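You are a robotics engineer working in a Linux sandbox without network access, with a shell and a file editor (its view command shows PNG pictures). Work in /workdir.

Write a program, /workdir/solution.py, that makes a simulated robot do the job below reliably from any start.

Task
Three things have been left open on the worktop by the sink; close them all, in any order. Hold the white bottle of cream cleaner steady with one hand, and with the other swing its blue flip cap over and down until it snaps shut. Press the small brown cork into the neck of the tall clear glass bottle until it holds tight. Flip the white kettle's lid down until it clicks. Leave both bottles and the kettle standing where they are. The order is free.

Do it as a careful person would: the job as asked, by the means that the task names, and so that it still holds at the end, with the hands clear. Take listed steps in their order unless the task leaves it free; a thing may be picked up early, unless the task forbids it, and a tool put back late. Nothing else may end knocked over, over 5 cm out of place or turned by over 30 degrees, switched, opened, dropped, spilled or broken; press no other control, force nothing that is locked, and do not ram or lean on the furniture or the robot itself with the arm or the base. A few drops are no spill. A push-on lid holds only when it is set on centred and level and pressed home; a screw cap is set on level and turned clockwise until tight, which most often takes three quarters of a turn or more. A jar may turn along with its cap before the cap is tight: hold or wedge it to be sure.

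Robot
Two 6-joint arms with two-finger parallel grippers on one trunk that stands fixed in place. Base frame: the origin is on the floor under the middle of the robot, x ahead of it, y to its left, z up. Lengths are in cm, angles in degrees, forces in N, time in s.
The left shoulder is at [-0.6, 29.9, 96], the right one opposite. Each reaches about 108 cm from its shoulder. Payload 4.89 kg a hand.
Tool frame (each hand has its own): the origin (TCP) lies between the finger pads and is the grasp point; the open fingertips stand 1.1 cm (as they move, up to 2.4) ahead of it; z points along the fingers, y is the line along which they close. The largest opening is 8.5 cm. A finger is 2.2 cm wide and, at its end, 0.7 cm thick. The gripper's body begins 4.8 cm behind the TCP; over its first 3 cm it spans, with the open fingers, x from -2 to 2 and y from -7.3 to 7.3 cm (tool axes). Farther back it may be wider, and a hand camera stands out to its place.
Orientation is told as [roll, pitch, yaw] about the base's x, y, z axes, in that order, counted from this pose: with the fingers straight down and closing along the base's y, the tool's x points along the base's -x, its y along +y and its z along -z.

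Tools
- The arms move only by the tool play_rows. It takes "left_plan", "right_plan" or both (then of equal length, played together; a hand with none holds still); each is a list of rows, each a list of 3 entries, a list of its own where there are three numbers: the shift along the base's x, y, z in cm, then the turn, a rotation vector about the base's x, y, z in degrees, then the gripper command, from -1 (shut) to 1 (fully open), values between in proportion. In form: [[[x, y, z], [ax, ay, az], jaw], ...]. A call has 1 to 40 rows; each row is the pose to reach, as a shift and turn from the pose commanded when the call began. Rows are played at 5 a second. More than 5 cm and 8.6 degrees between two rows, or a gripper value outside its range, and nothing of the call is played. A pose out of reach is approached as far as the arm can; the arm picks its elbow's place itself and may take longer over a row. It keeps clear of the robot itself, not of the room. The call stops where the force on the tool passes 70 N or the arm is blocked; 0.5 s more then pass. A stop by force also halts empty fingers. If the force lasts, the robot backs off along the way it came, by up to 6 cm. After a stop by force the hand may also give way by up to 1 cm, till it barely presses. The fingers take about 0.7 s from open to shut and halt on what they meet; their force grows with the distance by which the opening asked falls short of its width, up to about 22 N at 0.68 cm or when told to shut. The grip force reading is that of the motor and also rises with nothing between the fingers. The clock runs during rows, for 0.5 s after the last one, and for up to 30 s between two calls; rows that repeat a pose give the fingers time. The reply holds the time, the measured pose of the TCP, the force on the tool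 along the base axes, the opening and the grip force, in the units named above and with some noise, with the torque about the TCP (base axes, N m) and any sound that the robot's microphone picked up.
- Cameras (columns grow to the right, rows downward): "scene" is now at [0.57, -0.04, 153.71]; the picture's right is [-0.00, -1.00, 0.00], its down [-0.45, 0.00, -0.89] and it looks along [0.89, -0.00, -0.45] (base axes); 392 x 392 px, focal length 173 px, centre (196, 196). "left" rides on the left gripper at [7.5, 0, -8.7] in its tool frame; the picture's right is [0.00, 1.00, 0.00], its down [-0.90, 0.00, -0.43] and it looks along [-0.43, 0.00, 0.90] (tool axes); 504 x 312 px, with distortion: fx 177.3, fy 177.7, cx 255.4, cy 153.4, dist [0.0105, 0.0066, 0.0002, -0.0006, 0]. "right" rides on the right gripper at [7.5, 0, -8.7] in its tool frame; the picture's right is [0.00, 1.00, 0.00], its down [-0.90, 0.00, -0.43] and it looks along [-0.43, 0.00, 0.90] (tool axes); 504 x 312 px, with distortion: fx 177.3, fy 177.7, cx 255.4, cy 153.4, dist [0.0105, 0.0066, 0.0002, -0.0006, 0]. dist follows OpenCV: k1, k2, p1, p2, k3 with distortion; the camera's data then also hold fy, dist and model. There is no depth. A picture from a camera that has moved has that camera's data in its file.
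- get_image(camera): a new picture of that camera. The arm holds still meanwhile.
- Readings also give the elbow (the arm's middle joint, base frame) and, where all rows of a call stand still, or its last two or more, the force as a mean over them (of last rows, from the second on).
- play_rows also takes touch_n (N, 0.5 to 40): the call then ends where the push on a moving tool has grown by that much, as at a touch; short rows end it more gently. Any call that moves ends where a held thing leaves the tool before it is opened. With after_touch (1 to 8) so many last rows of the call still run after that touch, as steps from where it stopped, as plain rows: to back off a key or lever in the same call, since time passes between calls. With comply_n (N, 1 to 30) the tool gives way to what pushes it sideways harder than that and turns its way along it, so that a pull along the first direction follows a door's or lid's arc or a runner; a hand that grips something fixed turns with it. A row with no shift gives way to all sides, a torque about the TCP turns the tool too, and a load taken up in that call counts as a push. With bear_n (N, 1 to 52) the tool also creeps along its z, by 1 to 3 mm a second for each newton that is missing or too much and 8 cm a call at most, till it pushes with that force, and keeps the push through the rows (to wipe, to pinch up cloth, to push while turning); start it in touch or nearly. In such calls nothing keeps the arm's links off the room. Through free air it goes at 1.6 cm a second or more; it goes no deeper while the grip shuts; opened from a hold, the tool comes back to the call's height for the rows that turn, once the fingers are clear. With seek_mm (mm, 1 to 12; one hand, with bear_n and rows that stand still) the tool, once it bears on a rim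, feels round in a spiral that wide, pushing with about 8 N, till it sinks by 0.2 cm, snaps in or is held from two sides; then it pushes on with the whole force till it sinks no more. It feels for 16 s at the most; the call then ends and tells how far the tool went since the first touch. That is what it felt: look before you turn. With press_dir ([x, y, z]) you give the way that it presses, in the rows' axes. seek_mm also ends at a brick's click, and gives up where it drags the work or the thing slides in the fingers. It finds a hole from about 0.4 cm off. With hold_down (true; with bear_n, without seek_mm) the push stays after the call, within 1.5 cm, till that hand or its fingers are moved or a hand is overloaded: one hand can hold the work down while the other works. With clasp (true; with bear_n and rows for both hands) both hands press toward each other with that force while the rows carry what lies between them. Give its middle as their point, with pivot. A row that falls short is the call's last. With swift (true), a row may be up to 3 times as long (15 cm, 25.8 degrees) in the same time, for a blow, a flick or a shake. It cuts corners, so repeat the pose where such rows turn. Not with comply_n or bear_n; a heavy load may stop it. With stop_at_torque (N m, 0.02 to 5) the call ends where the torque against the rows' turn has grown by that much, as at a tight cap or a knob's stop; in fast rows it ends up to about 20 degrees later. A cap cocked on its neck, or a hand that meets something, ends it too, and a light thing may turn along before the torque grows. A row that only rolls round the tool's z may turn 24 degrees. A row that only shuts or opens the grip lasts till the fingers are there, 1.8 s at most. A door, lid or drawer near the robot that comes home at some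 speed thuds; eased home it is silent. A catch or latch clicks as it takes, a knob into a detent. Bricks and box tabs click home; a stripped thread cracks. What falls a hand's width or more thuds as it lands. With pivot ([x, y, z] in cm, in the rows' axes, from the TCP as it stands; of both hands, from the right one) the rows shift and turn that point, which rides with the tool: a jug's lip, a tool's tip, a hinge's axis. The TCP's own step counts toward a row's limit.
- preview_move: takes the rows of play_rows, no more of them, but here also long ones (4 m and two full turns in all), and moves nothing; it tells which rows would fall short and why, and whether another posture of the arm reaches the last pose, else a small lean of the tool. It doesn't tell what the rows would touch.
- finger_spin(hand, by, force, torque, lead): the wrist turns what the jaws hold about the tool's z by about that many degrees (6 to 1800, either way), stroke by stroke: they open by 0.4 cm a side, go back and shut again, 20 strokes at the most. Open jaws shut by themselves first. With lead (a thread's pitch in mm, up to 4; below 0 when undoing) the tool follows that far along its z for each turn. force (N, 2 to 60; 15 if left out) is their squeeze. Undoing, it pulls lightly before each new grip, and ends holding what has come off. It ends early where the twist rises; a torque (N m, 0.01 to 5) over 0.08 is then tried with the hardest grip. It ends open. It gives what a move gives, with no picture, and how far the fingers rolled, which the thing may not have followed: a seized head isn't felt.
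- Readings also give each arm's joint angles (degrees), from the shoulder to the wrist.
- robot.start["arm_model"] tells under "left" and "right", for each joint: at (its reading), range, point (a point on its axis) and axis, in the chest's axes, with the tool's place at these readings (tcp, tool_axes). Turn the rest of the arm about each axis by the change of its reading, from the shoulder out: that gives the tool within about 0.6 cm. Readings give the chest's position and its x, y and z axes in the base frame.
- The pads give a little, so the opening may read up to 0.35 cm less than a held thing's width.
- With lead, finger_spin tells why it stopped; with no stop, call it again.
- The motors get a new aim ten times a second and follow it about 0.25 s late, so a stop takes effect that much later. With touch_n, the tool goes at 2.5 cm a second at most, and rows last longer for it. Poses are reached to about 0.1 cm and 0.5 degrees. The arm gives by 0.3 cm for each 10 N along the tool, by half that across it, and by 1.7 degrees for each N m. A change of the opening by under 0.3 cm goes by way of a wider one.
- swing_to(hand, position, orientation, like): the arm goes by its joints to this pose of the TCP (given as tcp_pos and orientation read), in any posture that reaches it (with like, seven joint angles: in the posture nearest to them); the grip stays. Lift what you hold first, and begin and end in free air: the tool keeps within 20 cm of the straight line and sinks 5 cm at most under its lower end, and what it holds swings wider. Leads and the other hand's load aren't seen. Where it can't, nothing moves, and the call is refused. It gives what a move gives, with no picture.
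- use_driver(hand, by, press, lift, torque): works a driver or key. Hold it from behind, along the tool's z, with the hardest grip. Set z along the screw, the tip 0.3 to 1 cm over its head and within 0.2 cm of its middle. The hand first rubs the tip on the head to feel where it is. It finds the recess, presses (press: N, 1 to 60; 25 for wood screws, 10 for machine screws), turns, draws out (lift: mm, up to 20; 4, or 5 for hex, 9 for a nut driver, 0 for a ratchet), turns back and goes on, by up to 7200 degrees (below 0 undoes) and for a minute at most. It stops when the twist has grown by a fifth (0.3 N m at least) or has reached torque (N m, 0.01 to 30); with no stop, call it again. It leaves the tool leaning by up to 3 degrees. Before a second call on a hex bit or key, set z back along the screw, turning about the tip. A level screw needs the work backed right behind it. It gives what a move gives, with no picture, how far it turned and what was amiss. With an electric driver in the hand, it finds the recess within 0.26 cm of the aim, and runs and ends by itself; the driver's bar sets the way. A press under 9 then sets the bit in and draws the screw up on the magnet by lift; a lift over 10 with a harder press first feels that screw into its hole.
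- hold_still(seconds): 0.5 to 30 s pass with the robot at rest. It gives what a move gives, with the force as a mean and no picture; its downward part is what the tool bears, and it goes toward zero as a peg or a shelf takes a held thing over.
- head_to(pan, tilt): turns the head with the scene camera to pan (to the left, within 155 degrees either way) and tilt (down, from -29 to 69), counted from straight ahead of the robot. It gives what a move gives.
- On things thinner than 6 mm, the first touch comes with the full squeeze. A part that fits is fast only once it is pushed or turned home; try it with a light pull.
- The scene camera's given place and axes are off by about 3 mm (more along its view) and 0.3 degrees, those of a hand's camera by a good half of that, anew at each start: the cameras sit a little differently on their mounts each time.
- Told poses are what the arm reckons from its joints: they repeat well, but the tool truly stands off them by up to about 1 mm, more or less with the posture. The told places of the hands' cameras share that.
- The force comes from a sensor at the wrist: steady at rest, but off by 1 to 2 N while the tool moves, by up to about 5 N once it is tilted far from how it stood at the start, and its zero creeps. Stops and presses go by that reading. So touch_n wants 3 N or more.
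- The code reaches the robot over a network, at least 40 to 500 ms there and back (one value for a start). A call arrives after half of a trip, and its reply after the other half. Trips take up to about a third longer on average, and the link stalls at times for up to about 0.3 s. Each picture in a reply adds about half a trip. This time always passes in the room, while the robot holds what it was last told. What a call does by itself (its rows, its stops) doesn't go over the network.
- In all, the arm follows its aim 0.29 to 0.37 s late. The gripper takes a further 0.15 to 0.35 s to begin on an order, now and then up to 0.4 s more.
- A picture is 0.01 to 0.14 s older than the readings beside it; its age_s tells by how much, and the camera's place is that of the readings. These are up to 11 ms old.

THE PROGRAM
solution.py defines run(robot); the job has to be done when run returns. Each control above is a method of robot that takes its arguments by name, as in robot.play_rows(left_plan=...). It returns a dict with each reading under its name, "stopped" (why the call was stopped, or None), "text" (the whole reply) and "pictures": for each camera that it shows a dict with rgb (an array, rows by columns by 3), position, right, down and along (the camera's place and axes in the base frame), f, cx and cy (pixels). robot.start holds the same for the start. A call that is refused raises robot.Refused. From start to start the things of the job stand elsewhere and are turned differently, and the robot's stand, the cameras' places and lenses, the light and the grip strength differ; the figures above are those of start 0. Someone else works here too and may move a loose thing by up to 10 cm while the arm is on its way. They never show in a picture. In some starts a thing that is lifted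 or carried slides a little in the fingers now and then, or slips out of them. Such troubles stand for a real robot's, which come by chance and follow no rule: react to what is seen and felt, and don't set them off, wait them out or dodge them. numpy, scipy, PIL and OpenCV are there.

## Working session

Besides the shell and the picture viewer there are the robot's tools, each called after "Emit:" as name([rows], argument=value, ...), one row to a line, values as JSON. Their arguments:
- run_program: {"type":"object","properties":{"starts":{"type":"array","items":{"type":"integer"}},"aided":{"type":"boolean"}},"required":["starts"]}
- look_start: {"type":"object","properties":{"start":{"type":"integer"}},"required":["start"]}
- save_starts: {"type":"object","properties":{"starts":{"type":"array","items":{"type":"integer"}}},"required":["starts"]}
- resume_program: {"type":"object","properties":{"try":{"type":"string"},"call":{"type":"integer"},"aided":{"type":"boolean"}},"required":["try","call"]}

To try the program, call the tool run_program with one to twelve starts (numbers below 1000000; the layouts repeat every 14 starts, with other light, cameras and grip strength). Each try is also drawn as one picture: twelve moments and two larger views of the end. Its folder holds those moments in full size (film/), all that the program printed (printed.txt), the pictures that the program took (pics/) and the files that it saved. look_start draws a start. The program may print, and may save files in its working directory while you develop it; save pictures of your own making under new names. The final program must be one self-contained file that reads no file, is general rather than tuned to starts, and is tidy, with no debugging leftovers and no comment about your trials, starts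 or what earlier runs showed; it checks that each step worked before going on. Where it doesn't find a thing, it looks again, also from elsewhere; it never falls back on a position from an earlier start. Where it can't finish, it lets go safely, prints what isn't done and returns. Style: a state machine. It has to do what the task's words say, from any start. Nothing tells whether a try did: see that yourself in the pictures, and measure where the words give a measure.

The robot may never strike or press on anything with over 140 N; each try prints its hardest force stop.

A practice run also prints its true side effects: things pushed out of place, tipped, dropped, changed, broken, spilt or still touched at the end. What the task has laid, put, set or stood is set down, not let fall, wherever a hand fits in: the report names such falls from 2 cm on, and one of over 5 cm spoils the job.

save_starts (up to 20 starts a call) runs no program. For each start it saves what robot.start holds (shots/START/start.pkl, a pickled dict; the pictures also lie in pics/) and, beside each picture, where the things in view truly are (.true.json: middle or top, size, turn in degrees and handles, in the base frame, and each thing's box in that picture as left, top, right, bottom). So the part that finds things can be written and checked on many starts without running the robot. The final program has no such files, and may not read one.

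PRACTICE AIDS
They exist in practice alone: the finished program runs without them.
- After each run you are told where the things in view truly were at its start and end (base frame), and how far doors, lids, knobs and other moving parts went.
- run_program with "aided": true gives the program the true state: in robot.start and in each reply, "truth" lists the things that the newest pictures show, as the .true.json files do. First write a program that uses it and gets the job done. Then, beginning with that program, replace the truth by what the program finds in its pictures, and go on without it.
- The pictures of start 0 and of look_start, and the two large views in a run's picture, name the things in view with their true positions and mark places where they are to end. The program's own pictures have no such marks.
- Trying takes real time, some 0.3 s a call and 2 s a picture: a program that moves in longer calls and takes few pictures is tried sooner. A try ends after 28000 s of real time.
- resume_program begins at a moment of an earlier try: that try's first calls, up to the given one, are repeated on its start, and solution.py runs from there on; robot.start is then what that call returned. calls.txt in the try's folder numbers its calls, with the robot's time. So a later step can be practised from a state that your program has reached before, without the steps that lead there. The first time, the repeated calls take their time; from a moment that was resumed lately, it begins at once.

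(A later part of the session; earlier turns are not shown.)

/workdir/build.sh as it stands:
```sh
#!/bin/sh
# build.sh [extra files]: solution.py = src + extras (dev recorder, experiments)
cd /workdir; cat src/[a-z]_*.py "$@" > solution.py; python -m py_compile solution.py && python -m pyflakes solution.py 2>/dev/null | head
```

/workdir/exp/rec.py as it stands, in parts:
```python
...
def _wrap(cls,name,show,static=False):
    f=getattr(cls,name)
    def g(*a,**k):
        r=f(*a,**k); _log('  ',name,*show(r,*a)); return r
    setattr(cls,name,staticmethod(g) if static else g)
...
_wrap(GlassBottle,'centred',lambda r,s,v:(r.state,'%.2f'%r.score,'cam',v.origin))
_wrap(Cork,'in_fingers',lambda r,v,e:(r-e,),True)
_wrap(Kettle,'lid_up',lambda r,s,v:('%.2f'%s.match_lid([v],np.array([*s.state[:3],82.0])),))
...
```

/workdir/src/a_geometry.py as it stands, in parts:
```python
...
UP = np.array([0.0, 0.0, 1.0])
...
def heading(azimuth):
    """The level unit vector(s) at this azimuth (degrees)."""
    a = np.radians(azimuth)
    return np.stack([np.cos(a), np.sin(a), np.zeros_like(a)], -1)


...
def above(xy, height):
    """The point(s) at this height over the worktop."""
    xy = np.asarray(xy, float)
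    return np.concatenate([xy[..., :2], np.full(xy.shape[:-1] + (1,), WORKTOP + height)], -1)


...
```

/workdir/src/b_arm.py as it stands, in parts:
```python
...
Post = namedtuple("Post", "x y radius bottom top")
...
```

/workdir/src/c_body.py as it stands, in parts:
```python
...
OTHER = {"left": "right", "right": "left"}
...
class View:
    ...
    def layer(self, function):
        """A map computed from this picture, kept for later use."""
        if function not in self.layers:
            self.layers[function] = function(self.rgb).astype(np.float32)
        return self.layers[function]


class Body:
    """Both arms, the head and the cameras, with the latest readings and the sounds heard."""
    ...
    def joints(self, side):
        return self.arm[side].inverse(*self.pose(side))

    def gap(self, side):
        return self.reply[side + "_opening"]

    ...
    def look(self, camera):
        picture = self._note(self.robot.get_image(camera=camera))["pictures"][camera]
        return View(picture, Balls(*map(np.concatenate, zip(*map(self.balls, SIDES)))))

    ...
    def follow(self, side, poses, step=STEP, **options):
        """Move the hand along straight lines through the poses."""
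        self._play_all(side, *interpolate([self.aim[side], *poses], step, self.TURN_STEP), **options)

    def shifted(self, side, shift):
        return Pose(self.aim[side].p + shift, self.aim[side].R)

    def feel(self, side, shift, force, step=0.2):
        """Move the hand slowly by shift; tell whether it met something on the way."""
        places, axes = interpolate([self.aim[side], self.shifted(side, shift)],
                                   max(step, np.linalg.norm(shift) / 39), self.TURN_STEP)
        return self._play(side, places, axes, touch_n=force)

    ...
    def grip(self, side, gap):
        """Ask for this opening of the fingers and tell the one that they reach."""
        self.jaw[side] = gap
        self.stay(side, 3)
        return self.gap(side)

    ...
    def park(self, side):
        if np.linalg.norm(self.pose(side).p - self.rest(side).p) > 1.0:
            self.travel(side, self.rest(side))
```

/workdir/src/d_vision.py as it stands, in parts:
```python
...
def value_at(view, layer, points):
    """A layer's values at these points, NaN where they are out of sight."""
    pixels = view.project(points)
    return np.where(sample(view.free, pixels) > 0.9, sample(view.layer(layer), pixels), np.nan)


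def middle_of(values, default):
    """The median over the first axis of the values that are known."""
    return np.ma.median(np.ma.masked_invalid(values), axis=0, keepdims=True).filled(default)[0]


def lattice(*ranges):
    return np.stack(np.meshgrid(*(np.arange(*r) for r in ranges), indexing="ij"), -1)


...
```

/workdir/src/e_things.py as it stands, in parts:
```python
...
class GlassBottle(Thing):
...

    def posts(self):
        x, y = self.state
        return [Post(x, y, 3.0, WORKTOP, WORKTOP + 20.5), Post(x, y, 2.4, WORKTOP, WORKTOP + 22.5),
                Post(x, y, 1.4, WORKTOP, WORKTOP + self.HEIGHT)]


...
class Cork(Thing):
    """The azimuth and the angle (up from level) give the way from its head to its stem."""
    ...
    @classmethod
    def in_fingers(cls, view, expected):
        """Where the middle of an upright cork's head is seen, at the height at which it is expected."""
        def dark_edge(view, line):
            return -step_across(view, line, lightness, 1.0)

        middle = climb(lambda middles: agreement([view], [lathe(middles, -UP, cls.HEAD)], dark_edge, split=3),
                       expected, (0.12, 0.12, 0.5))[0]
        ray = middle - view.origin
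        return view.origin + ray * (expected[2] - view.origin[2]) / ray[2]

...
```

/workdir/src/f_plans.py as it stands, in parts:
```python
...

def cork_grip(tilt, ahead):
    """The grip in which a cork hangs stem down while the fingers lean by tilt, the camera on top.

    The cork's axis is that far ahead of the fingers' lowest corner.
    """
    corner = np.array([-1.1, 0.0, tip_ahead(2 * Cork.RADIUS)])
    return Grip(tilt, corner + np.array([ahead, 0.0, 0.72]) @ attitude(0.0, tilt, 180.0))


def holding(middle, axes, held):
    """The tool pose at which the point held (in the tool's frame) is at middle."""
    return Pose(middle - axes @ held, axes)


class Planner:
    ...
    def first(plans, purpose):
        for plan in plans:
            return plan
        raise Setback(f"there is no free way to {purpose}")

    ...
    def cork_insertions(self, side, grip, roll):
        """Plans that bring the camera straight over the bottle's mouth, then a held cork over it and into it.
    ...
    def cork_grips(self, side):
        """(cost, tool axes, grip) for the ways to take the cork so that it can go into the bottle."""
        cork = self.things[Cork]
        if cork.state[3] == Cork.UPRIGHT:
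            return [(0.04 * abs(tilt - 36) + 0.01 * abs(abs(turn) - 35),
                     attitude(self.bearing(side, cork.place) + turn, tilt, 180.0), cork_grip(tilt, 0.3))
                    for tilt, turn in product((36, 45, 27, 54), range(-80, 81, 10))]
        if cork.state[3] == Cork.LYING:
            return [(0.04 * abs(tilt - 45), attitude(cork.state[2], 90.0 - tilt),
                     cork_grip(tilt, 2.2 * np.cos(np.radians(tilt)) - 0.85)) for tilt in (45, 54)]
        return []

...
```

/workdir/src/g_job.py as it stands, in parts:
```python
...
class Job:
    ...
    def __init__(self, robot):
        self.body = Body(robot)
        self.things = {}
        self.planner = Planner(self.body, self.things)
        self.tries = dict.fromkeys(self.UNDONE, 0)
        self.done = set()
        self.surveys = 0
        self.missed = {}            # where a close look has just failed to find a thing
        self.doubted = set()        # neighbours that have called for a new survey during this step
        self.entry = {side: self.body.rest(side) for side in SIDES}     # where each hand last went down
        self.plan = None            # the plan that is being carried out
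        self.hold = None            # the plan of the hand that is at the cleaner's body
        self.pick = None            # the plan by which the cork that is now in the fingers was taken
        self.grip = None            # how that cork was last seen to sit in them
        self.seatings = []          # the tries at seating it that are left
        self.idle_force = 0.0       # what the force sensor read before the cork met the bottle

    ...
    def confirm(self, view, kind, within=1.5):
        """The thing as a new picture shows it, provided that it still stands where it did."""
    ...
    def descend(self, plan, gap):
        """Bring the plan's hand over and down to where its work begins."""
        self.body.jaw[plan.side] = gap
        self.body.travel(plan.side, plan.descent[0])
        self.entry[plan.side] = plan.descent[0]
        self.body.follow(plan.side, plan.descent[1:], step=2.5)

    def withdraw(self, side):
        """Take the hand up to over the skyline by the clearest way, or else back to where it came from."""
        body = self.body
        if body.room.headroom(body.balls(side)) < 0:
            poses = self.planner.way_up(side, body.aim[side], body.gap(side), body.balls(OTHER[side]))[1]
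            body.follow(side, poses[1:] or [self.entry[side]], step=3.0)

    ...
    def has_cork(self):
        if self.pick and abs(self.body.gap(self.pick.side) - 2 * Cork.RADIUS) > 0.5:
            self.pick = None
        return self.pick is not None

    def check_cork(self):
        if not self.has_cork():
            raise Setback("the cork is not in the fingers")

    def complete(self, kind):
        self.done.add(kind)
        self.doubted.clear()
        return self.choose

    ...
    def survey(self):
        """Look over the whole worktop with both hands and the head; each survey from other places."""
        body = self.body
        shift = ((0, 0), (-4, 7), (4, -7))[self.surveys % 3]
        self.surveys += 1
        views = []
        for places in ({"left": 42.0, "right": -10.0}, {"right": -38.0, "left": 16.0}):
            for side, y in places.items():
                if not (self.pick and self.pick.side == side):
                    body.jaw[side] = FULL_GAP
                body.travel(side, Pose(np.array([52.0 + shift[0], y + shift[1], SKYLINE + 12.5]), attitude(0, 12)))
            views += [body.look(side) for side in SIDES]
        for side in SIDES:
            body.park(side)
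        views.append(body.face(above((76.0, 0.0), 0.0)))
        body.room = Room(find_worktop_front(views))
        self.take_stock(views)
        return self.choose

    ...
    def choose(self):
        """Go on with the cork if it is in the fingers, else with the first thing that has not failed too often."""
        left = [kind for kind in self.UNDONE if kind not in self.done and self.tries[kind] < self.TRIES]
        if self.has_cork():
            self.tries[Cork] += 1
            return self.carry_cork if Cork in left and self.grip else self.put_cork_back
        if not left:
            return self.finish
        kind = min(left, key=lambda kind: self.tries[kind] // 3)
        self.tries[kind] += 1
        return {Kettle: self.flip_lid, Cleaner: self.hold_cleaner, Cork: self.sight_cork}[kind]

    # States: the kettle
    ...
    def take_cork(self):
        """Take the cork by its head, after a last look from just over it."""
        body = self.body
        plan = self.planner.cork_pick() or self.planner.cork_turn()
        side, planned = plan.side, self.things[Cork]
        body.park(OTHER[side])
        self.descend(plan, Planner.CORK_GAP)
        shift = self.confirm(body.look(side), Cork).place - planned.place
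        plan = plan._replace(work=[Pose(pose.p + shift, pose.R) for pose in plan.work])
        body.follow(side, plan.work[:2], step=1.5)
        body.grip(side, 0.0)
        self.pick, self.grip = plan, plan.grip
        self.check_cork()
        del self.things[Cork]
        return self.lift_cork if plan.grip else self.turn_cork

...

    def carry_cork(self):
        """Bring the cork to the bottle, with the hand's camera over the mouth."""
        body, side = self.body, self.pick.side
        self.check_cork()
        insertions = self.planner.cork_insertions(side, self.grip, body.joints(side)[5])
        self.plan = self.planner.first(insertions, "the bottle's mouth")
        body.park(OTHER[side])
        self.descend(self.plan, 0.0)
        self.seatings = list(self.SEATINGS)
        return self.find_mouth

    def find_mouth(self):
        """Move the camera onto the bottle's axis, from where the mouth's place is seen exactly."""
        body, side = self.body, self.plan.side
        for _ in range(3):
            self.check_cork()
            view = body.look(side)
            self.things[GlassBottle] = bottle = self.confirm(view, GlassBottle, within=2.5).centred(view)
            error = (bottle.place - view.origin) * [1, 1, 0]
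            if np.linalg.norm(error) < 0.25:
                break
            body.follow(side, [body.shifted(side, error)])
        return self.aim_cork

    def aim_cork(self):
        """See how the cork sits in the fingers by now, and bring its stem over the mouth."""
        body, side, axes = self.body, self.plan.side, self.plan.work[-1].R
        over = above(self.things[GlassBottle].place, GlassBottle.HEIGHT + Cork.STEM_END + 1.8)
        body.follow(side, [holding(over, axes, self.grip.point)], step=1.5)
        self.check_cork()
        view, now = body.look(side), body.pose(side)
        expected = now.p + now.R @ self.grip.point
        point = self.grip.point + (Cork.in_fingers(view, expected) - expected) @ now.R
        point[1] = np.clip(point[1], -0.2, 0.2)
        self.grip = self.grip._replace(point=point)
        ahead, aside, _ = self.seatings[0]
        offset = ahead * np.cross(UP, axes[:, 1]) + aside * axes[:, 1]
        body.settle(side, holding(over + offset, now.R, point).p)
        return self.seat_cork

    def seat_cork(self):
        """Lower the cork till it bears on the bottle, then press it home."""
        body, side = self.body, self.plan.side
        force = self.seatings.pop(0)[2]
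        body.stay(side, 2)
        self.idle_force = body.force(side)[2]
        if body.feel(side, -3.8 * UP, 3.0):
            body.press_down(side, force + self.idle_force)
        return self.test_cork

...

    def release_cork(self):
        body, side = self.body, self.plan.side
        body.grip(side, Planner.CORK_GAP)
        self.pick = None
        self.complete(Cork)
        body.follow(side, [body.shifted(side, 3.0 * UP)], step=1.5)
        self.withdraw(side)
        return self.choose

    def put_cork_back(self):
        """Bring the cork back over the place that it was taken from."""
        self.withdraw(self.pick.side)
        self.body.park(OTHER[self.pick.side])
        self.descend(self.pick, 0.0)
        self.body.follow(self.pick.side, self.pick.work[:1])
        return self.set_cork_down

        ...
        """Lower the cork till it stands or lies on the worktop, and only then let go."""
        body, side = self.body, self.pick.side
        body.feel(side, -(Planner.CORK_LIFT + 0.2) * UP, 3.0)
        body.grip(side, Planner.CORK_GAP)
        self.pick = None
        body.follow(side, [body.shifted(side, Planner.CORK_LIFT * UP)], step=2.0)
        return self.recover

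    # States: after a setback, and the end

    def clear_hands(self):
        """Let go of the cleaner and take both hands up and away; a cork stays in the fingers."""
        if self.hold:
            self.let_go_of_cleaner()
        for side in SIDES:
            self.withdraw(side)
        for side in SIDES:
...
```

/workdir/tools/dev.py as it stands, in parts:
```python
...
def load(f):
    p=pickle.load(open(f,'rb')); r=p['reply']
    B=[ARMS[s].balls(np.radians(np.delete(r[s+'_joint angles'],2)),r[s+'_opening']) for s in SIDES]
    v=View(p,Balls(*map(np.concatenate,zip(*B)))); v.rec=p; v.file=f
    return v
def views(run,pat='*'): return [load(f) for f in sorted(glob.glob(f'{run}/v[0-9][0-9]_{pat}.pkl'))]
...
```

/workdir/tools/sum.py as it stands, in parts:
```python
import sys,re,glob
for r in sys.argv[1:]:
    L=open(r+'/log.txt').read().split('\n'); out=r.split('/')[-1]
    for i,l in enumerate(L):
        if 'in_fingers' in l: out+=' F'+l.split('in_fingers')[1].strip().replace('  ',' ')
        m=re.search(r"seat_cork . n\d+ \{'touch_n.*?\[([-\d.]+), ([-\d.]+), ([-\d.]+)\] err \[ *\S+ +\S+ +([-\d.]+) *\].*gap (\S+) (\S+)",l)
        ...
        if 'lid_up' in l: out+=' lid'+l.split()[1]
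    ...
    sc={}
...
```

```bash
cd /workdir && python tools/sum.py runs/024_start*; grep -E "aim_cork|seat_cork|test_cork|release_cork|in_fing|centred" runs/024_start124/log.txt | cut -c1-170
```

```text
024_start114 lid0.05 cap click c4.68 c5.11 F[0.13 0.  0. ] depth 1.29 gap 2.27 grip 28.9 NOSNAP  min {'Ke': 0.48, 'Cl': 0.55, 'Co': 0.78, 'Gl': 0.69}
024_start115 lid-0.06 cap click c5.30 c6.40 F[-0.03 0.01 0. ] depth 1.33 gap 2.28 grip 39.4 snap  min {'Ke': 0.43, 'Cl': 0.5, 'Co': 0.83, 'Gl': 0.66}
024_start116 lid-0.05 cap click c5.01 F[-0.13 0.05 0. ] depth 1.23 gap 2.27 grip 41.4 snap  min {'Ke': 0.44, 'Cl': 0.48, 'Co': 0.86, 'Gl': 0.59}
024_start117 lid-0.05 cap click c7.89 c7.89 F[-0.15 0.02 0. ] depth 1.15 gap 2.28 grip 36.8 snap  min {'Ke': 0.45, 'Cl': 0.42, 'Gl': 0.71, 'Co': 0.84}
024_start118 lid-0.03 cap click c3.45 c3.86 F[-0.02 0.03 0. ] depth 1.27 gap 2.28 grip 25.7 snap  min {'Ke': 0.5, 'Cl': 0.48, 'Gl': 0.51, 'Co': 0.82}
024_start119 lid-0.11 cap click c6.40 c6.67 F[-0.11 -0.06 0. ] depth 1.18 gap 2.28 grip 31.1 snap  min {'Ke': 0.48, 'Cl': 0.51, 'Gl': 0.62, 'Co': 0.77}
024_start120 lid-0.09 cap click c5.12 F[0.08 0.02 0. ] depth 1.13 gap 2.26 grip 34.8 snap  min {'Ke': 0.46, 'Cl': 0.58, 'Co': 0.83, 'Gl': 0.56}
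024_start121 lid0.04 cap click c6.90 F[-0.04 -0.02 0. ] depth 1.20 gap 2.28 grip 25.5 snap  min {'Ke': 0.47, 'Cl': 0.68, 'Co': 0.87, 'Gl': 0.63}
024_start122 lid0.05 cap click c5.23 c5.29 F[-0.02 0.04 0. ] depth 1.25 gap 2.27 grip 37.0 snap  min {'Ke': 0.48, 'Cl': 0.53, 'Co': 0.85, 'Gl': 0.64}
024_start123 lid0.02 cap click c4.58 F[-0.02 0.01 0. ] depth 1.27 gap 2.28 grip 30.3 snap  min {'Ke': 0.48, 'Cl': 0.48, 'Gl': 0.64, 'Co': 0.82}
024_start124 lid-0.07 cap click c5.76 F[0.04 0.03 0. ] depth 1.25 gap 2.28 grip 31.3 snap  min {'Ke': 0.5, 'Cl': 0.56, 'Co': 0.83, 'Gl': 0.66}
024_start125 lid-0.08 cap click c5.94 c6.26 F[0.06 0.05 0. ] depth 0.90 gap 2.28 grip 24.1 snap  min {'Ke': 0.46, 'Cl': 0.69, 'Gl': 0.51, 'Co': 0.85}
   centred [47.62 32.44] 5.76 cam [ 47.39  32.53 142.63]
 116.2 aim_cork l n3  [47.16, 33.17, 131.03] err [ 0.02  0.09 -0.02] F [-0.3  0.8 -0.3] gap 2.28 32.4  
look v13 left aim_cork
   in_fingers [0.04 0.03 0.  ]
 117.4 aim_cork l n1  [47.05, 33.0, 131.02] err [-0.04  0.04 -0.05] F [-0.5  0.1 -0.3] gap 2.28 31.5  
 118.4 aim_cork l n1  [47.16, 33.07, 131.11] err [0.02 0.06 0.02] F [ 0.3  0.2 -0.3] gap 2.28 32.1  
 119.3 aim_cork l n1  [47.06, 33.09, 131.01] err [-0.03  0.1  -0.02] F [-0.2  0.4  0.1] gap 2.28 32.1  
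 120.5 seat_cork l n2  [47.06, 33.09, 131.01] err [-0.03  0.1  -0.02] F [0.07 0.58 0.28] gap 2.28 31.9  
 124.7 seat_cork l n19 {'touch_n': 3.0} [47.1, 33.02, 127.98] err [0.01 0.03 0.75] F [0.1 0.9 0.9] gap 2.28 31.3  stopped in row 18 (left hand): the force on the tool cha
 126.8 seat_cork l n7 {'bear_n': 14.3} [47.05, 33.1, 127.88] err [-0.05  0.08 -0.1 ] F [ 0.53  1.17 12.42] gap 2.28 31.6 snap 
 128.2 test_cork l n3  [47.06, 33.04, 127.9] err [-0.04  0.02 -0.53] F [0.5  0.42 3.08] gap 2.28 31.8  
 129.6 test_cork l n3  [47.06, 33.04, 127.9] err [ 0.    0.   -0.15] F [ 0.16  0.07 -0.05] gap 2.28 32.3  
 130.9 test_cork l n3  [47.08, 33.02, 127.96] err [ 0.02 -0.02 -0.09] F [ 0.11  0.28 -3.86] gap 2.28 31.7  
 132.1 test_cork l n2  [47.08, 33.03, 127.88] err [ 0.02 -0.01  0.03] F [ 0.4  0.5 -0.9] gap 2.28 31.6  
 134.1 release_cork l n3  [47.07, 33.03, 127.88] err [ 0.01 -0.01  0.03] F [ 0.22  0.66 -0.21] gap 5.05 0.0  
 135.4 release_cork l n3  [47.03, 33.02, 130.8] err [-0.03 -0.02 -0.05] F [-0.4  0.2 -0.5] gap 5.05 0.1  
```

```bash
cd /workdir && tail -4 runs/024_start124/log.txt | cut -c1-170;  grep -E "seat_cork|test_cork|release_cork" runs/024_start114/log.txt | cut -c1-150; ls runs/024_start124 runs/024_start124/film; tail -5 runs/024_start124/calls.txt
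```

```text
 132.1 test_cork l n2  [47.08, 33.03, 127.88] err [ 0.02 -0.01  0.03] F [ 0.4  0.5 -0.9] gap 2.28 31.6  
 134.1 release_cork l n3  [47.07, 33.03, 127.88] err [ 0.01 -0.01  0.03] F [ 0.22  0.66 -0.21] gap 5.05 0.0  
 135.4 release_cork l n3  [47.03, 33.02, 130.8] err [-0.03 -0.02 -0.05] F [-0.4  0.2 -0.5] gap 5.05 0.1  
 139.9 finish l n18  [33.99, 51.94, 140.53] err [-0.01 -0.06  0.03] F [-0.1 -0.4  0.1] gap 5.05 0.0  
 124.0 seat_cork l n2  [60.67, 24.0, 130.9] err [0.01 0.05 0.01] F [ 0.03 -0.41 -1.73] gap 2.32 28.9  
 128.2 seat_cork l n19 {'touch_n': 3.0} [60.68, 23.99, 127.8] err [0.02 0.04 0.71] F [ 0.6 -0.3 -4.3] gap 2.27 28.9 snap stopped in row 18 (left hand)
 130.4 seat_cork l n7 {'bear_n': 12.3} [60.6, 23.97, 127.78] err [-0.08 -0.02 -0.02] F [ 1.03 -1.32 11.46] gap 2.27 28.6  
 131.8 test_cork l n3  [60.65, 24.01, 127.78] err [-0.03  0.02 -0.47] F [ 0.74 -1.41  2.78] gap 2.27 29.6  
 133.2 test_cork l n3  [60.68, 24.0, 127.77] err [ 0.03 -0.01 -0.16] F [ 0.66 -1.24 -1.1 ] gap 2.27 28.7  
 134.6 test_cork l n3  [60.7, 23.98, 127.79] err [ 0.02 -0.02 -0.13] F [ 0.92 -0.55 -4.99] gap 2.27 28.9  
 135.8 test_cork l n2  [60.67, 23.99, 127.79] err [-0.01 -0.01  0.07] F [ 0.4 -0.7  0.3] gap 2.27 28.7  
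 137.8 release_cork l n3  [60.68, 23.99, 127.7] err [ 0.   -0.01 -0.02] F [ 0.54 -0.54 -1.55] gap 5.05 0.0  
 138.9 release_cork l n2  [60.67, 23.99, 130.66] err [-0.01 -0.01 -0.06] F [ 0.4 -0.7 -2.6] gap 5.05 0.2  
runs/024_start124:
calls.txt
film
film.png
log.txt
pics
printed.txt
solution.py
v01_survey.pkl
v02_survey.pkl
v03_survey.pkl
v04_survey.pkl
v05_survey.pkl
v06_flip_lid.pkl
v07_check_lid.pkl
v08_hold_cleaner.pkl
v09_hold_cleaner.pkl
v10_sight_cork.pkl
v11_take_cork.pkl
v12_find_mouth.pkl
v13_aim_cork.pkl

runs/024_start124/film:
00_0s.png
01_13s.png
02_25s.png
03_37s.png
04_51s.png
05_64s.png
06_79s.png
07_92s.png
08_106s.png
09_113s.png
10_127s.png
11_140s.png
62 130.9 s play_rows
63 132.1 s play_rows
64 134.1 s play_rows
65 135.4 s play_rows
66 139.9 s play_rows
```

View /workdir/runs/024_start124/film.png

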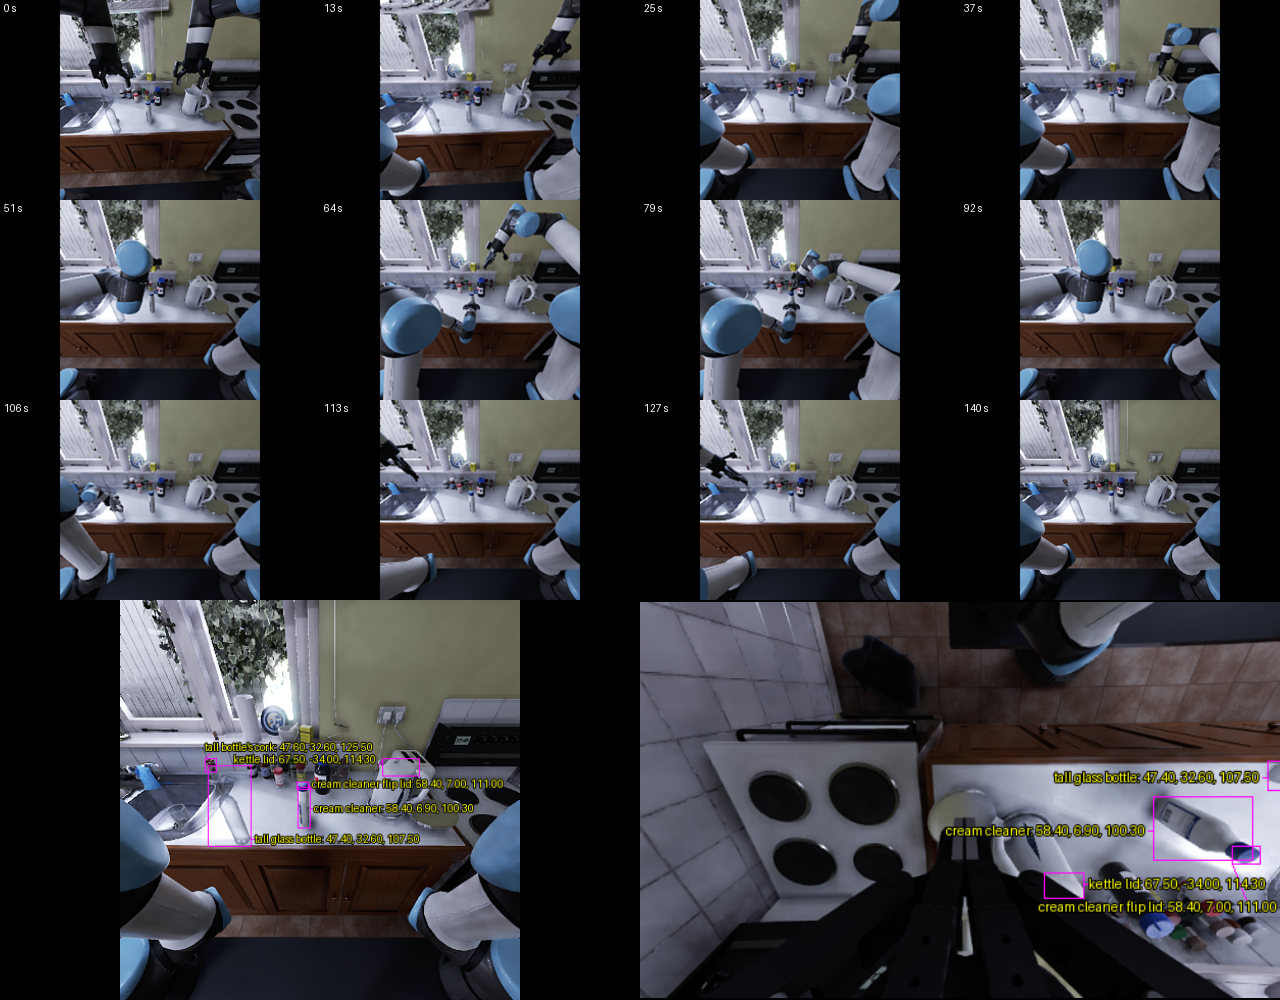

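```bash
cd /workdir && cat > exp/chk.py <<'E'


# ---- experiment: watch the corked bottle, then grip the cork and pull
def run(robot):
    import json
    d=pickle.load(open('/workdir/shots/0/start.pkl','rb')) if 'arm_model' not in robot.start else robot.start
    for i in range(4):
        r=robot.get_image(camera='scene')
        print({k:v.get('centre') for k,v in r['truth'].items() if 'bottle' in k}); robot.hold_still(seconds=0.7)
    print({k:v for k,v in r['truth'].items() if 'bottle' in k})
E
./build.sh exp/rec.py exp/chk.py; sed -i '/d=pickle.load(open(.\/workdir\/shots/d' solution.py
```

```text
(no output)
```

Emit:
resume_program(try="024_start124", call=66, aided=true)

```text
start 124: the program crashed; ended at 140 s after 1 calls; force stops 0; side effects: none; picture: runs/025_start124/film.png
truly, at the start (base frame, cm): cream cleaner middle [58.4, 7.0, 100.3], turned -178.0 degrees; cream cleaner flip lid middle [58.5, 3.0, 111.4], turned to 150.0 degrees (shut 0.0, open 150.0); tall glass bottle middle [47.4, 32.5, 107.5], turned 19.0 degrees; kettle lid middle [63.8, -38.7, 121.4], turned to 81.9 degrees (shut 0.0, open 82.0)
truly, at the end (base frame, cm): cream cleaner middle [58.4, 6.9, 100.3], turned -178.0 degrees; cream cleaner flip lid middle [58.4, 7.0, 111.0], turned to -0.0 degrees (shut 0.0, open 150.0); tall glass bottle middle [47.4, 32.6, 107.5], turned 19.0 degrees; kettle lid middle [67.5, -34.0, 114.3], turned to -0.0 degrees (shut 0.0, open 82.0); tall bottle's cork middle [47.6, 32.6, 125.5], turned -55.0 degrees
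truly, parts that move: cream cleaner flip lid turns from 0 (shut) to 150 (open) degrees: 150 at the start, -0 to 150 on the way, -0 at the end; kettle lid turns from 0 (shut) to 82 (open) degrees: 81.9 at the start, -0 to 81.9 on the way, -0 at the end; kettle switch turns from 0 (shut) to 14 (open) degrees: -0 at the start, -0 to -0 on the way, -0 at the end
Traceback (most recent call last):
  File "solution.py", line 1658, in run
    print({k:v.get('centre') for k,v in r['truth'].items() if 'bottle' in k}); robot.hold_still(seconds=0.7)
                                        ^^^^^^^^^^^^^^^^
AttributeError: 'list' object has no attribute 'items'
```

```bash
cd /workdir && cat > exp/chk.py <<'E'


# ---- experiment: watch the corked bottle
def run(robot):
    for i in range(4):
        r=robot.get_image(camera='scene')
        print([(v.get('name'),v.get('centre')) for v in r['truth'] if 'bottle' in v.get('name','')]); robot.hold_still(seconds=0.7)
    print([v for v in r['truth'] if 'bottle' in v.get('name','')])
E
./build.sh exp/rec.py exp/chk.py; python - <<'E'
import json,glob
for f in sorted(glob.glob('/workdir/shots/12/pics/*scene*.true.json')+glob.glob('/workdir/shots/12/*/*scene*.true.json'))[:1]:
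    print([t for t in json.load(open(f)) if 'bottle' in str(t)])
E
```

```text
[]
```

Emit:
resume_program(try="024_start124", call=66, aided=true)

```text
start 124: the program ran to its end; ended at 147 s after 8 calls; force stops 0; side effects: none; picture: runs/026_start124/film.png
truly, at the start (base frame, cm): cream cleaner middle [58.4, 7.0, 100.3], turned -178.0 degrees; cream cleaner flip lid middle [58.5, 3.0, 111.4], turned to 150.0 degrees (shut 0.0, open 150.0); tall glass bottle middle [47.4, 32.5, 107.5], turned 19.0 degrees; kettle lid middle [63.8, -38.7, 121.4], turned to 81.9 degrees (shut 0.0, open 82.0)
truly, at the end (base frame, cm): cream cleaner middle [58.4, 6.9, 100.3], turned -178.0 degrees; cream cleaner flip lid middle [58.4, 7.0, 111.0], turned to -0.0 degrees (shut 0.0, open 150.0); tall glass bottle middle [47.4, 32.6, 107.5], turned 19.0 degrees; kettle lid middle [67.5, -34.0, 114.3], turned to -0.0 degrees (shut 0.0, open 82.0); tall bottle's cork middle [47.6, 32.6, 125.5], turned -55.0 degrees
truly, parts that move: cream cleaner flip lid turns from 0 (shut) to 150 (open) degrees: 150 at the start, -0 to 150 on the way, -0 at the end; kettle lid turns from 0 (shut) to 82 (open) degrees: 81.9 at the start, -0 to 81.9 on the way, -0 at the end
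[('tall glass bottle', [47.4, 32.6, 107.5]), ("tall bottle's cork", [47.6, 32.6, 125.5])]
[('tall glass bottle', [47.4, 32.6, 107.5]), ("tall bottle's cork", [47.6, 32.6, 125.5])]
[('tall glass bottle', [47.4, 32.6, 107.5]), ("tall bottle's cork", [47.6, 32.6, 125.5])]
[('tall glass bottle', [47.4, 32.6, 107.5]), ("tall bottle's cork", [47.6, 32.6, 125.5])]
[{'name': 'tall glass bottle', 'centre': [47.4, 32.6, 107.5], 'size': [6.0, 5.9, 35.0], 'yaw': 19.0, 'tilt': 1, 'foot_top_z': [90.0, 125.1]}, {'name': "tall bottle's cork", 'centre': [47.6, 32.6, 125.5], 'size': [2.3, 2.3, 3.6], 'yaw': -55.0, 'tilt': 1, 'foot_top_z': [123.7, 127.3]}]
```

```bash
cd /workdir && cp -r src tmp/src_024 && python - <<'E'
p='src/e_things.py'; s=open(p).read()
s=s.replace("def in_fingers(cls, view, expected):","def head_near(cls, view, expected):")
old='''    def posts(self):
        x, y = self.state
        return [Post(x, y, 3.0'''
new='''    def corked(self, view):
        """Whether a picture from above shows something brown in the mouth."""
        spots = above(self.state + lattice((-0.6, 0.7, 0.2), (-0.6, 0.7, 0.2)).reshape(-1, 2), self.HEIGHT + 2.0)
        return middle_of(value_at(view, warmth, spots), 0.0) > 0.45

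    def posts(self):
        x, y = self.state
        return [Post(x, y, 3.0'''
assert old in s; s=s.replace(old,new); open(p,'w').write(s)

p='src/f_plans.py'; s=open(p).read()
s=s.replace("def cork_grip(tilt, ahead):","def cork_grip(tilt=36, ahead=0.3):").replace("cork_grip(tilt, 0.3))","cork_grip(tilt))")
open(p,'w').write(s)

p='src/g_job.py'; s=open(p).read()
def rep(a,b):
    global s
    assert s.count(a)==1,(s.count(a),a); s=s.replace(a,b)
rep('''        self.pick = None            # the plan by which the cork that is now in the fingers was taken
        self.grip = None            # how that cork was last seen to sit in them
''','''        self.pick = None            # the plan by which the cork was taken, until it is put down again
        self.carrying = False       # whether it is still in the fingers
        self.grip = None            # how it was last seen to sit in them
''')
rep('''        if self.pick and abs(self.body.gap(self.pick.side) - 2 * Cork.RADIUS) > 0.5:
            self.pick = None
        return self.pick is not None
''','''        self.carrying = self.carrying and abs(self.body.gap(self.pick.side) - 2 * Cork.RADIUS) < 0.5
        return self.carrying
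''')
rep('''    def complete(self, kind):
''','''    def close_on_cork(self):
        self.body.grip(self.pick.side, 0.0)
        self.carrying = True
        self.check_cork()

    def let_go_of_cork(self, rise):
        body, side = self.body, self.pick.side
        body.grip(side, Planner.CORK_GAP)
        self.pick, self.carrying = None, False
        body.follow(side, [body.shifted(side, rise * UP)], step=1.5)

    def approach_mouth(self, gap):
        """Bring the camera of the hand that took the cork over the glass bottle's mouth."""
        body, side = self.body, self.pick.side
        insertions = self.planner.cork_insertions(side, self.grip, body.joints(side)[5])
        self.plan = self.planner.first(insertions, "the bottle's mouth")
        body.park(OTHER[side])
        self.descend(self.plan, gap)
        self.seatings = list(self.SEATINGS)

    def complete(self, kind):
''')
rep("if not (self.pick and self.pick.side == side):","if not (self.has_cork() and self.pick.side == side):")
rep("        return {Kettle: self.flip_lid, Cleaner: self.hold_cleaner, Cork: self.sight_cork}[kind]",
"""        return {Kettle: self.flip_lid, Cleaner: self.hold_cleaner,
                Cork: self.check_mouth if self.pick else self.sight_cork}[kind]""")
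rep('''        body.grip(side, 0.0)
        self.pick, self.grip = plan, plan.grip
        self.check_cork()
''','''        self.pick, self.grip = plan, plan.grip
        self.close_on_cork()
''')
rep(s[s.index("    def carry_cork"):s.index("    def find_mouth")],'''    def carry_cork(self):
        self.check_cork()
        self.approach_mouth(0.0)
        return self.find_mouth

    def check_mouth(self):
        """A cork that has left the fingers may have dropped into the bottle's mouth; if so, take it there."""
        body, side = self.body, self.pick.side
        self.grip = cork_grip()
        self.approach_mouth(Planner.CORK_GAP)
        view = body.look(side)
        self.things[GlassBottle] = bottle = self.confirm(view, GlassBottle, within=2.5)
        if not bottle.corked(view):
            self.pick = None
            self.withdraw(side)
            return self.sight_cork
        middle = Cork.head_near(view, above(bottle.place, GlassBottle.HEIGHT + Cork.HALF_HEAD + 0.2))
        body.follow(side, [holding(middle + rise * UP, self.plan.work[-1].R, self.grip.point) for rise in (3.0, 0.0)],
                    step=1.0)
        self.close_on_cork()
        return self.seat_cork

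''')
rep("Cork.in_fingers(","Cork.head_near(")
rep('''        if body.feel(side, -3.8 * UP, 3.0):
            body.press_down''','''        touched = body.feel(side, -3.8 * UP, 3.0)
        self.check_cork()
        if touched:
            body.press_down''')
rep(s[s.index("    def release_cork"):s.index("    def put_cork_back")],'''    def release_cork(self):
        self.complete(Cork)
        self.let_go_of_cork(3.0)
        self.withdraw(self.plan.side)
        return self.choose

''')
rep(s[s.index("        body, side = self.body, self.pick.side\n        body.feel(side, -(Planner.CORK_LIFT"):s.index("    # States: after a setback")],'''        self.body.feel(self.pick.side, -(Planner.CORK_LIFT + 0.2) * UP, 3.0)
        self.let_go_of_cork(Planner.CORK_LIFT)
        return self.recover

''')
open(p,'w').write(s)
p='exp/rec.py'; s=open(p).read()
s=s.replace("_wrap(Cork,'in_fingers',","_wrap(GlassBottle,'corked',lambda r,s,v:(r,middle_of(value_at(v,warmth,above(s.state+lattice((-0.6,0.7,0.2),(-0.6,0.7,0.2)).reshape(-1,2),37.)),0.)))\n_wrap(Cork,'examine',lambda r,s,v:(r.state,'%.2f'%r.score))\n_wrap(Cork,'head_near',")
open(p,'w').write(s)
E
sed -i 's/in_fingers/head_near/g' tools/sum.py
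cat > tmp/q.py <<'E'
exec(open('tools/dev.py').read())
out=[]
for r in sorted(glob.glob('runs/02[234]_start*'))+sorted(glob.glob('runs/01[89]_start*')):
    for v in views(r,'find_mouth')[-1:]:
        out.append(float(middle_of(value_at(v,warmth,above(v.origin[:2]+lattice((-0.6,0.7,0.2),(-0.6,0.7,0.2)).reshape(-1,2),37.)),0.)))
print('empty',np.round(np.sort(out),2))
out=[]
for r in sorted(glob.glob('runs/02[234]_start*'))+sorted(glob.glob('runs/01[89]_start*')):
    for v in views(r,'aim_cork')[-1:]:
        w=v.layer(warmth); out.append(np.median(w[170:184,248:262]))
print('cork',np.round(np.sort(out),2))
E
python tmp/q.py
```

```text
Traceback (most recent call last):
  File "/workdir/tmp/q.py", line 5, in <module>
    out.append(float(middle_of(value_at(v,warmth,above(v.origin[:2]+lattice((-0.6,0.7,0.2),(-0.6,0.7,0.2)).reshape(-1,2),37.)),0.)))
                     ~~~~~~~~~^^^^^^^^^^^^^^^^^^^^^^^^^^^^^^^^^^^^^^^^^^^^^^^^^^^^^^^^^^^^^^^^^^^^^^^^^^^^^^^^^^^^^^^^^^^^^^^^^^^^
  File "/workdir/src/d_vision.py", line 131, in middle_of
    return np.ma.median(np.ma.masked_invalid(values), axis=0, keepdims=True).filled(default)[0]
           ^^^^^^^^^^^^^^^^^^^^^^^^^^^^^^^^^^^^^^^^^^^^^^^^^^^^^^^^^^^^^^^^^^^^^^^^
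AttributeError: 'numpy.ndarray' object has no attribute 'filled'. Did you mean: 'fill'?
```

```bash
cd /workdir && python - <<'E'
p='src/d_vision.py'; s=open(p).read()
s=s.replace("return np.ma.median(np.ma.masked_invalid(values), axis=0, keepdims=True).filled(default)[0]","return np.ma.filled(np.ma.median(np.ma.masked_invalid(values), axis=0), default)")
open(p,'w').write(s)
E
cat >> tmp/q.py <<'E'
print(middle_of(np.array([np.nan,np.nan]),0.3),middle_of(np.array([np.nan,1.]),0.3),middle_of(np.array([[np.nan,1],[np.nan,2]]),0.3),middle_of(np.array([[0,1.],[1,2]]),0.3))
E
python tmp/q.py
```

```text
empty [-0.19 -0.18 -0.13 -0.12 -0.1  -0.09 -0.09 -0.08 -0.07 -0.06 -0.05 -0.05
 -0.05 -0.04 -0.04 -0.03 -0.02 -0.01 -0.01 -0.01 -0.    0.    0.02  0.04
  0.06  0.07  0.07  0.08  0.09  0.09  0.13]
cork [0.74 0.78 0.82 0.83 0.84 0.84 0.85 0.86 0.87 0.88 0.91 0.91 0.91 0.92
 0.92 0.94 0.94 0.94 0.95 0.95 0.95 0.96 0.96 0.97 0.97 0.97 0.98 0.98
 0.98 0.98 0.98]
0.3 1.0 [0.3 1.5] [0.5 1.5]
```

```bash
cd /workdir && cat > exp/fault.py <<'E'


# ---- experiment: injected faults, one mode a start (tmp/modes.txt is a queue)
import fcntl
def _mode():
    import os,re
    print('cwd',os.getcwd())
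    return MODES[int(np.round(_R.start['pictures']['scene']['rgb'].sum()))%len(MODES)]
def _once(name,before):
    f=getattr(Job,name); seen=[]
    def g(self,*a):
        if not seen: seen.append(1); before(self,*a)
        return f(self,*a)
    g.__name__=name; setattr(Job,name,g)
def run(robot):
    J=Job(robot); b=J.body; rng=np.random.default_rng(int(robot.start['pictures']['scene']['rgb'].sum()))
    T={t['name']:t for t in robot.start['truth']}
    c=np.round(T['cream cleaner']['centre'][:2],0) if 'cream cleaner' in T else None
    mode=MODES[0] if len(MODES)==1 else MODES[int(rng.integers(len(MODES)))]
    print('mode',mode)
    if 'mouthdrop' in mode:
        def f(self):
            s=self.plan.side; b.follow(s,[b.shifted(s,-rng.uniform(0,1.6)*UP)]); b.grip(s,3.2); b.follow(s,[b.shifted(s,1.5*UP)]); b.jaw[s]=0.0
        _once('seat_cork',f)
    if 'noclick' in mode:
        note=Body._note; n=[0]
        def nn(self,r):
            if 'click' in str(r.get('heard')): return r
            return note(self,r)
        Body._note=nn
    if 'moved' in mode:
        def mv(k):
            def f(self):
                d=rng.uniform(4,10)*heading(rng.uniform(0,360))[:2]; self.things[k].state[:2]+=d; print('belief moved',k.NAME,d)
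            return f
        _once('flip_lid',mv(Kettle)); _once('hold_cleaner',mv(Cleaner)); _once('sight_cork',mv(Cork)); _once('carry_cork',mv(GlassBottle))
    if 'noseat' in mode:
        def f(self): self.seatings[:]=[(1.0,0,14.0),(-0.4,0,14.0)][:1]
        _once('find_mouth',f)
    if 'gone' in mode:
        comp=Job.complete
        def cc(self,kind):
            r=comp(self,kind); self.done.discard(Cork); return r
        Job.complete=cc
        rel=Job.release_cork
        def rc(self): rel(self); return self.recover
        Job.release_cork=rc
    if 'corkonly' in mode: J.done|={Kettle,Cleaner}
    J.run()
E
(cat exp/fault.py; echo "MODES=['mouthdrop noclick']") > tmp/f.py; ./build.sh exp/rec.py tmp/f.py
```

```text
(no output)
```

Emit:
run_program(starts=[2,5,11], aided=true)

```text
start 2: the program ran to its end; ended at 500 s after 248 calls; force stops 0; side effects: none; picture: runs/027_start2/film.png
truly, at the start (base frame, cm): cream cleaner middle [64.0, -10.0, 100.3], turned -42.0 degrees; cream cleaner flip lid middle [66.6, -7.1, 111.4], turned to 150.0 degrees (shut 0.0, open 150.0); tall glass bottle middle [61.2, 23.1, 107.5], turned 52.0 degrees; kettle lid middle [68.8, -43.7, 121.4], turned to 81.9 degrees (shut 0.0, open 82.0)
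truly, at the end (base frame, cm): cream cleaner middle [63.9, -10.2, 100.3], turned -43.0 degrees; cream cleaner flip lid middle [63.9, -10.2, 111.0], turned to -0.0 degrees (shut 0.0, open 150.0); tall glass bottle middle [61.1, 23.0, 107.5], turned 52.0 degrees; kettle lid middle [72.5, -39.0, 114.3], turned to -0.0 degrees (shut 0.0, open 82.0); tall bottle's cork middle [61.1, 23.0, 125.4], turned -114.0 degrees
truly, parts that move: cream cleaner flip lid turns from 0 (shut) to 150 (open) degrees: 150 at the start, -0 to 150 on the way, -0 at the end; kettle lid turns from 0 (shut) to 82 (open) degrees: 81.9 at the start, -0 to 81.9 on the way, -0 at the end; kettle switch turns from 0 (shut) to 14 (open) degrees: -0 at the start, -0 to -0 on the way, -0 at the end; toaster lever slides from 0 (shut) to 58 (open) mm: -0 at the start, -0 to -0 on the way, -0 at the end; toaster cancel button slides from 0 (shut) to 4 (open) mm: -0 at the start, -0 to -0 on the way, -0 at the end; browning dial turns from 0 (shut) to 270 (open) degrees: 0 at the start, 0 to 0 on the way, 0 at the end
mode mouthdrop noclick
Setback in press_lid: the right hand fell short of its aim
Setback in press_lid: the right hand fell short of its aim
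Setback in snap_cap: the cap did not snap shut
Setback in hold_cleaner: the cream cleaner is not where it was
Setback in hold_cleaner: the cream cleaner is not where it was
Setback in seat_cork: the cork is not in the fingers
Setback in hold_cleaner: there is no free way to hold the cleaner
Setback in hold_cleaner: there is no free way to hold the cleaner
Setback in hold_cleaner: there is no free way to hold the cleaner
Not done: the cream cleaner's cap is not shut

start 5: the program ran to its end; ended at 726 s after 344 calls; force stops 0; side effects: none; picture: runs/027_start5/film.png
truly, at the start (base frame, cm): cream cleaner middle [52.9, 23.0, 100.3], turned 85.0 degrees; cream cleaner flip lid middle [49.0, 23.3, 111.4], turned to 150.0 degrees (shut 0.0, open 150.0); tall glass bottle middle [69.5, 42.8, 107.5], turned -140.0 degrees; kettle lid middle [68.8, -33.7, 121.4], turned to 81.9 degrees (shut 0.0, open 82.0)
truly, at the end (base frame, cm): cream cleaner middle [53.1, 23.0, 100.3], turned 84.0 degrees; cream cleaner flip lid middle [53.2, 23.0, 111.0], turned to -0.0 degrees (shut 0.0, open 150.0); tall glass bottle middle [69.4, 42.6, 107.5], turned -140.0 degrees; kettle lid middle [72.4, -29.0, 114.3], turned to -0.0 degrees (shut 0.0, open 82.0); tall bottle's cork middle [69.4, 42.6, 125.4], turned -87.0 degrees
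truly, parts that move: cream cleaner flip lid turns from 0 (shut) to 150 (open) degrees: 150 at the start, -0 to 150 on the way, -0 at the end; kettle lid turns from 0 (shut) to 82 (open) degrees: 81.9 at the start, -0 to 81.9 on the way, -0 at the end; kettle switch turns from 0 (shut) to 14 (open) degrees: -0 at the start, -0 to -0 on the way, -0 at the end; toaster lever slides from 0 (shut) to 58 (open) mm: -0 at the start, -0 to -0 on the way, -0 at the end; browning dial turns from 0 (shut) to 270 (open) degrees: 0 at the start, 0 to 0 on the way, 0 at the end; toaster cancel button slides from 0 (shut) to 4 (open) mm: -0 at the start, -0 to -0 on the way, -0 at the end
mode mouthdrop noclick
Setback in press_lid: the kettle's lid did not latch
Setback in press_lid: the kettle's lid did not latch
Setback in press_lid: the kettle's lid did not latch
Setback in snap_cap: the cap did not snap shut
Setback in hold_cleaner: the cream cleaner is not where it was
Setback in hold_cleaner: the cream cleaner is not where it was
Setback in seat_cork: the cork is not in the fingers
Setback in press_lid: the kettle's lid did not latch
Setback in press_lid: the kettle's lid did not latch
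Setback in hold_cleaner: the cream cleaner is not where it was
Setback in hold_cleaner: the cream cleaner is not where it was
Setback in hold_cleaner: the cream cleaner is not where it was
Not done: the cream cleaner's cap is not shut

start 11: the program ran to its end; ended at 484 s after 226 calls; force stops 0; side effects: none; picture: runs/027_start11/film.png
truly, at the start (base frame, cm): cream cleaner middle [67.7, -1.4, 100.3], turned -174.0 degrees; cream cleaner flip lid middle [68.1, -5.3, 111.4], turned to 150.0 degrees (shut 0.0, open 150.0); tall glass bottle middle [49.5, 9.4, 107.5], turned 169.0 degrees; kettle lid middle [63.8, -38.7, 121.4], turned to 81.9 degrees (shut 0.0, open 82.0)
truly, at the end (base frame, cm): cream cleaner middle [66.9, -1.8, 100.3], turned -178.0 degrees; cream cleaner flip lid middle [66.9, -1.7, 111.0], turned to -0.0 degrees (shut 0.0, open 150.0); tall glass bottle middle [49.4, 9.6, 107.5], turned 168.0 degrees; kettle lid middle [67.5, -34.0, 114.3], turned to -0.0 degrees (shut 0.0, open 82.0)
truly, parts that move: cream cleaner flip lid turns from 0 (shut) to 150 (open) degrees: 150 at the start, -0 to 150 on the way, -0 at the end; kettle lid turns from 0 (shut) to 82 (open) degrees: 81.9 at the start, -0 to 81.9 on the way, -0 at the end; kettle switch turns from 0 (shut) to 14 (open) degrees: -0 at the start, -0 to -0 on the way, -0 at the end; toaster lever slides from 0 (shut) to 58 (open) mm: -0 at the start, -0 to -0 on the way, -0 at the end; browning dial turns from 0 (shut) to 270 (open) degrees: 0 at the start, 0 to 0 on the way, 0 at the end; toaster cancel button slides from 0 (shut) to 4 (open) mm: -0 at the start, -0 to -0 on the way, -0 at the end
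mode mouthdrop noclick
Setback in snap_cap: the cap did not snap shut
Setback in hold_cleaner: the cleaner is not in the fingers
Setback in hold_cleaner: the cleaner is not in the fingers
Setback in seat_cork: the cork is not in the fingers
Setback in hold_cleaner: the cleaner is not in the fingers
Setback in hold_cleaner: the cleaner is not in the fingers
Setback in hold_cleaner: the cleaner is not in the fingers
Not done: the cream cleaner's cap is not shut
```

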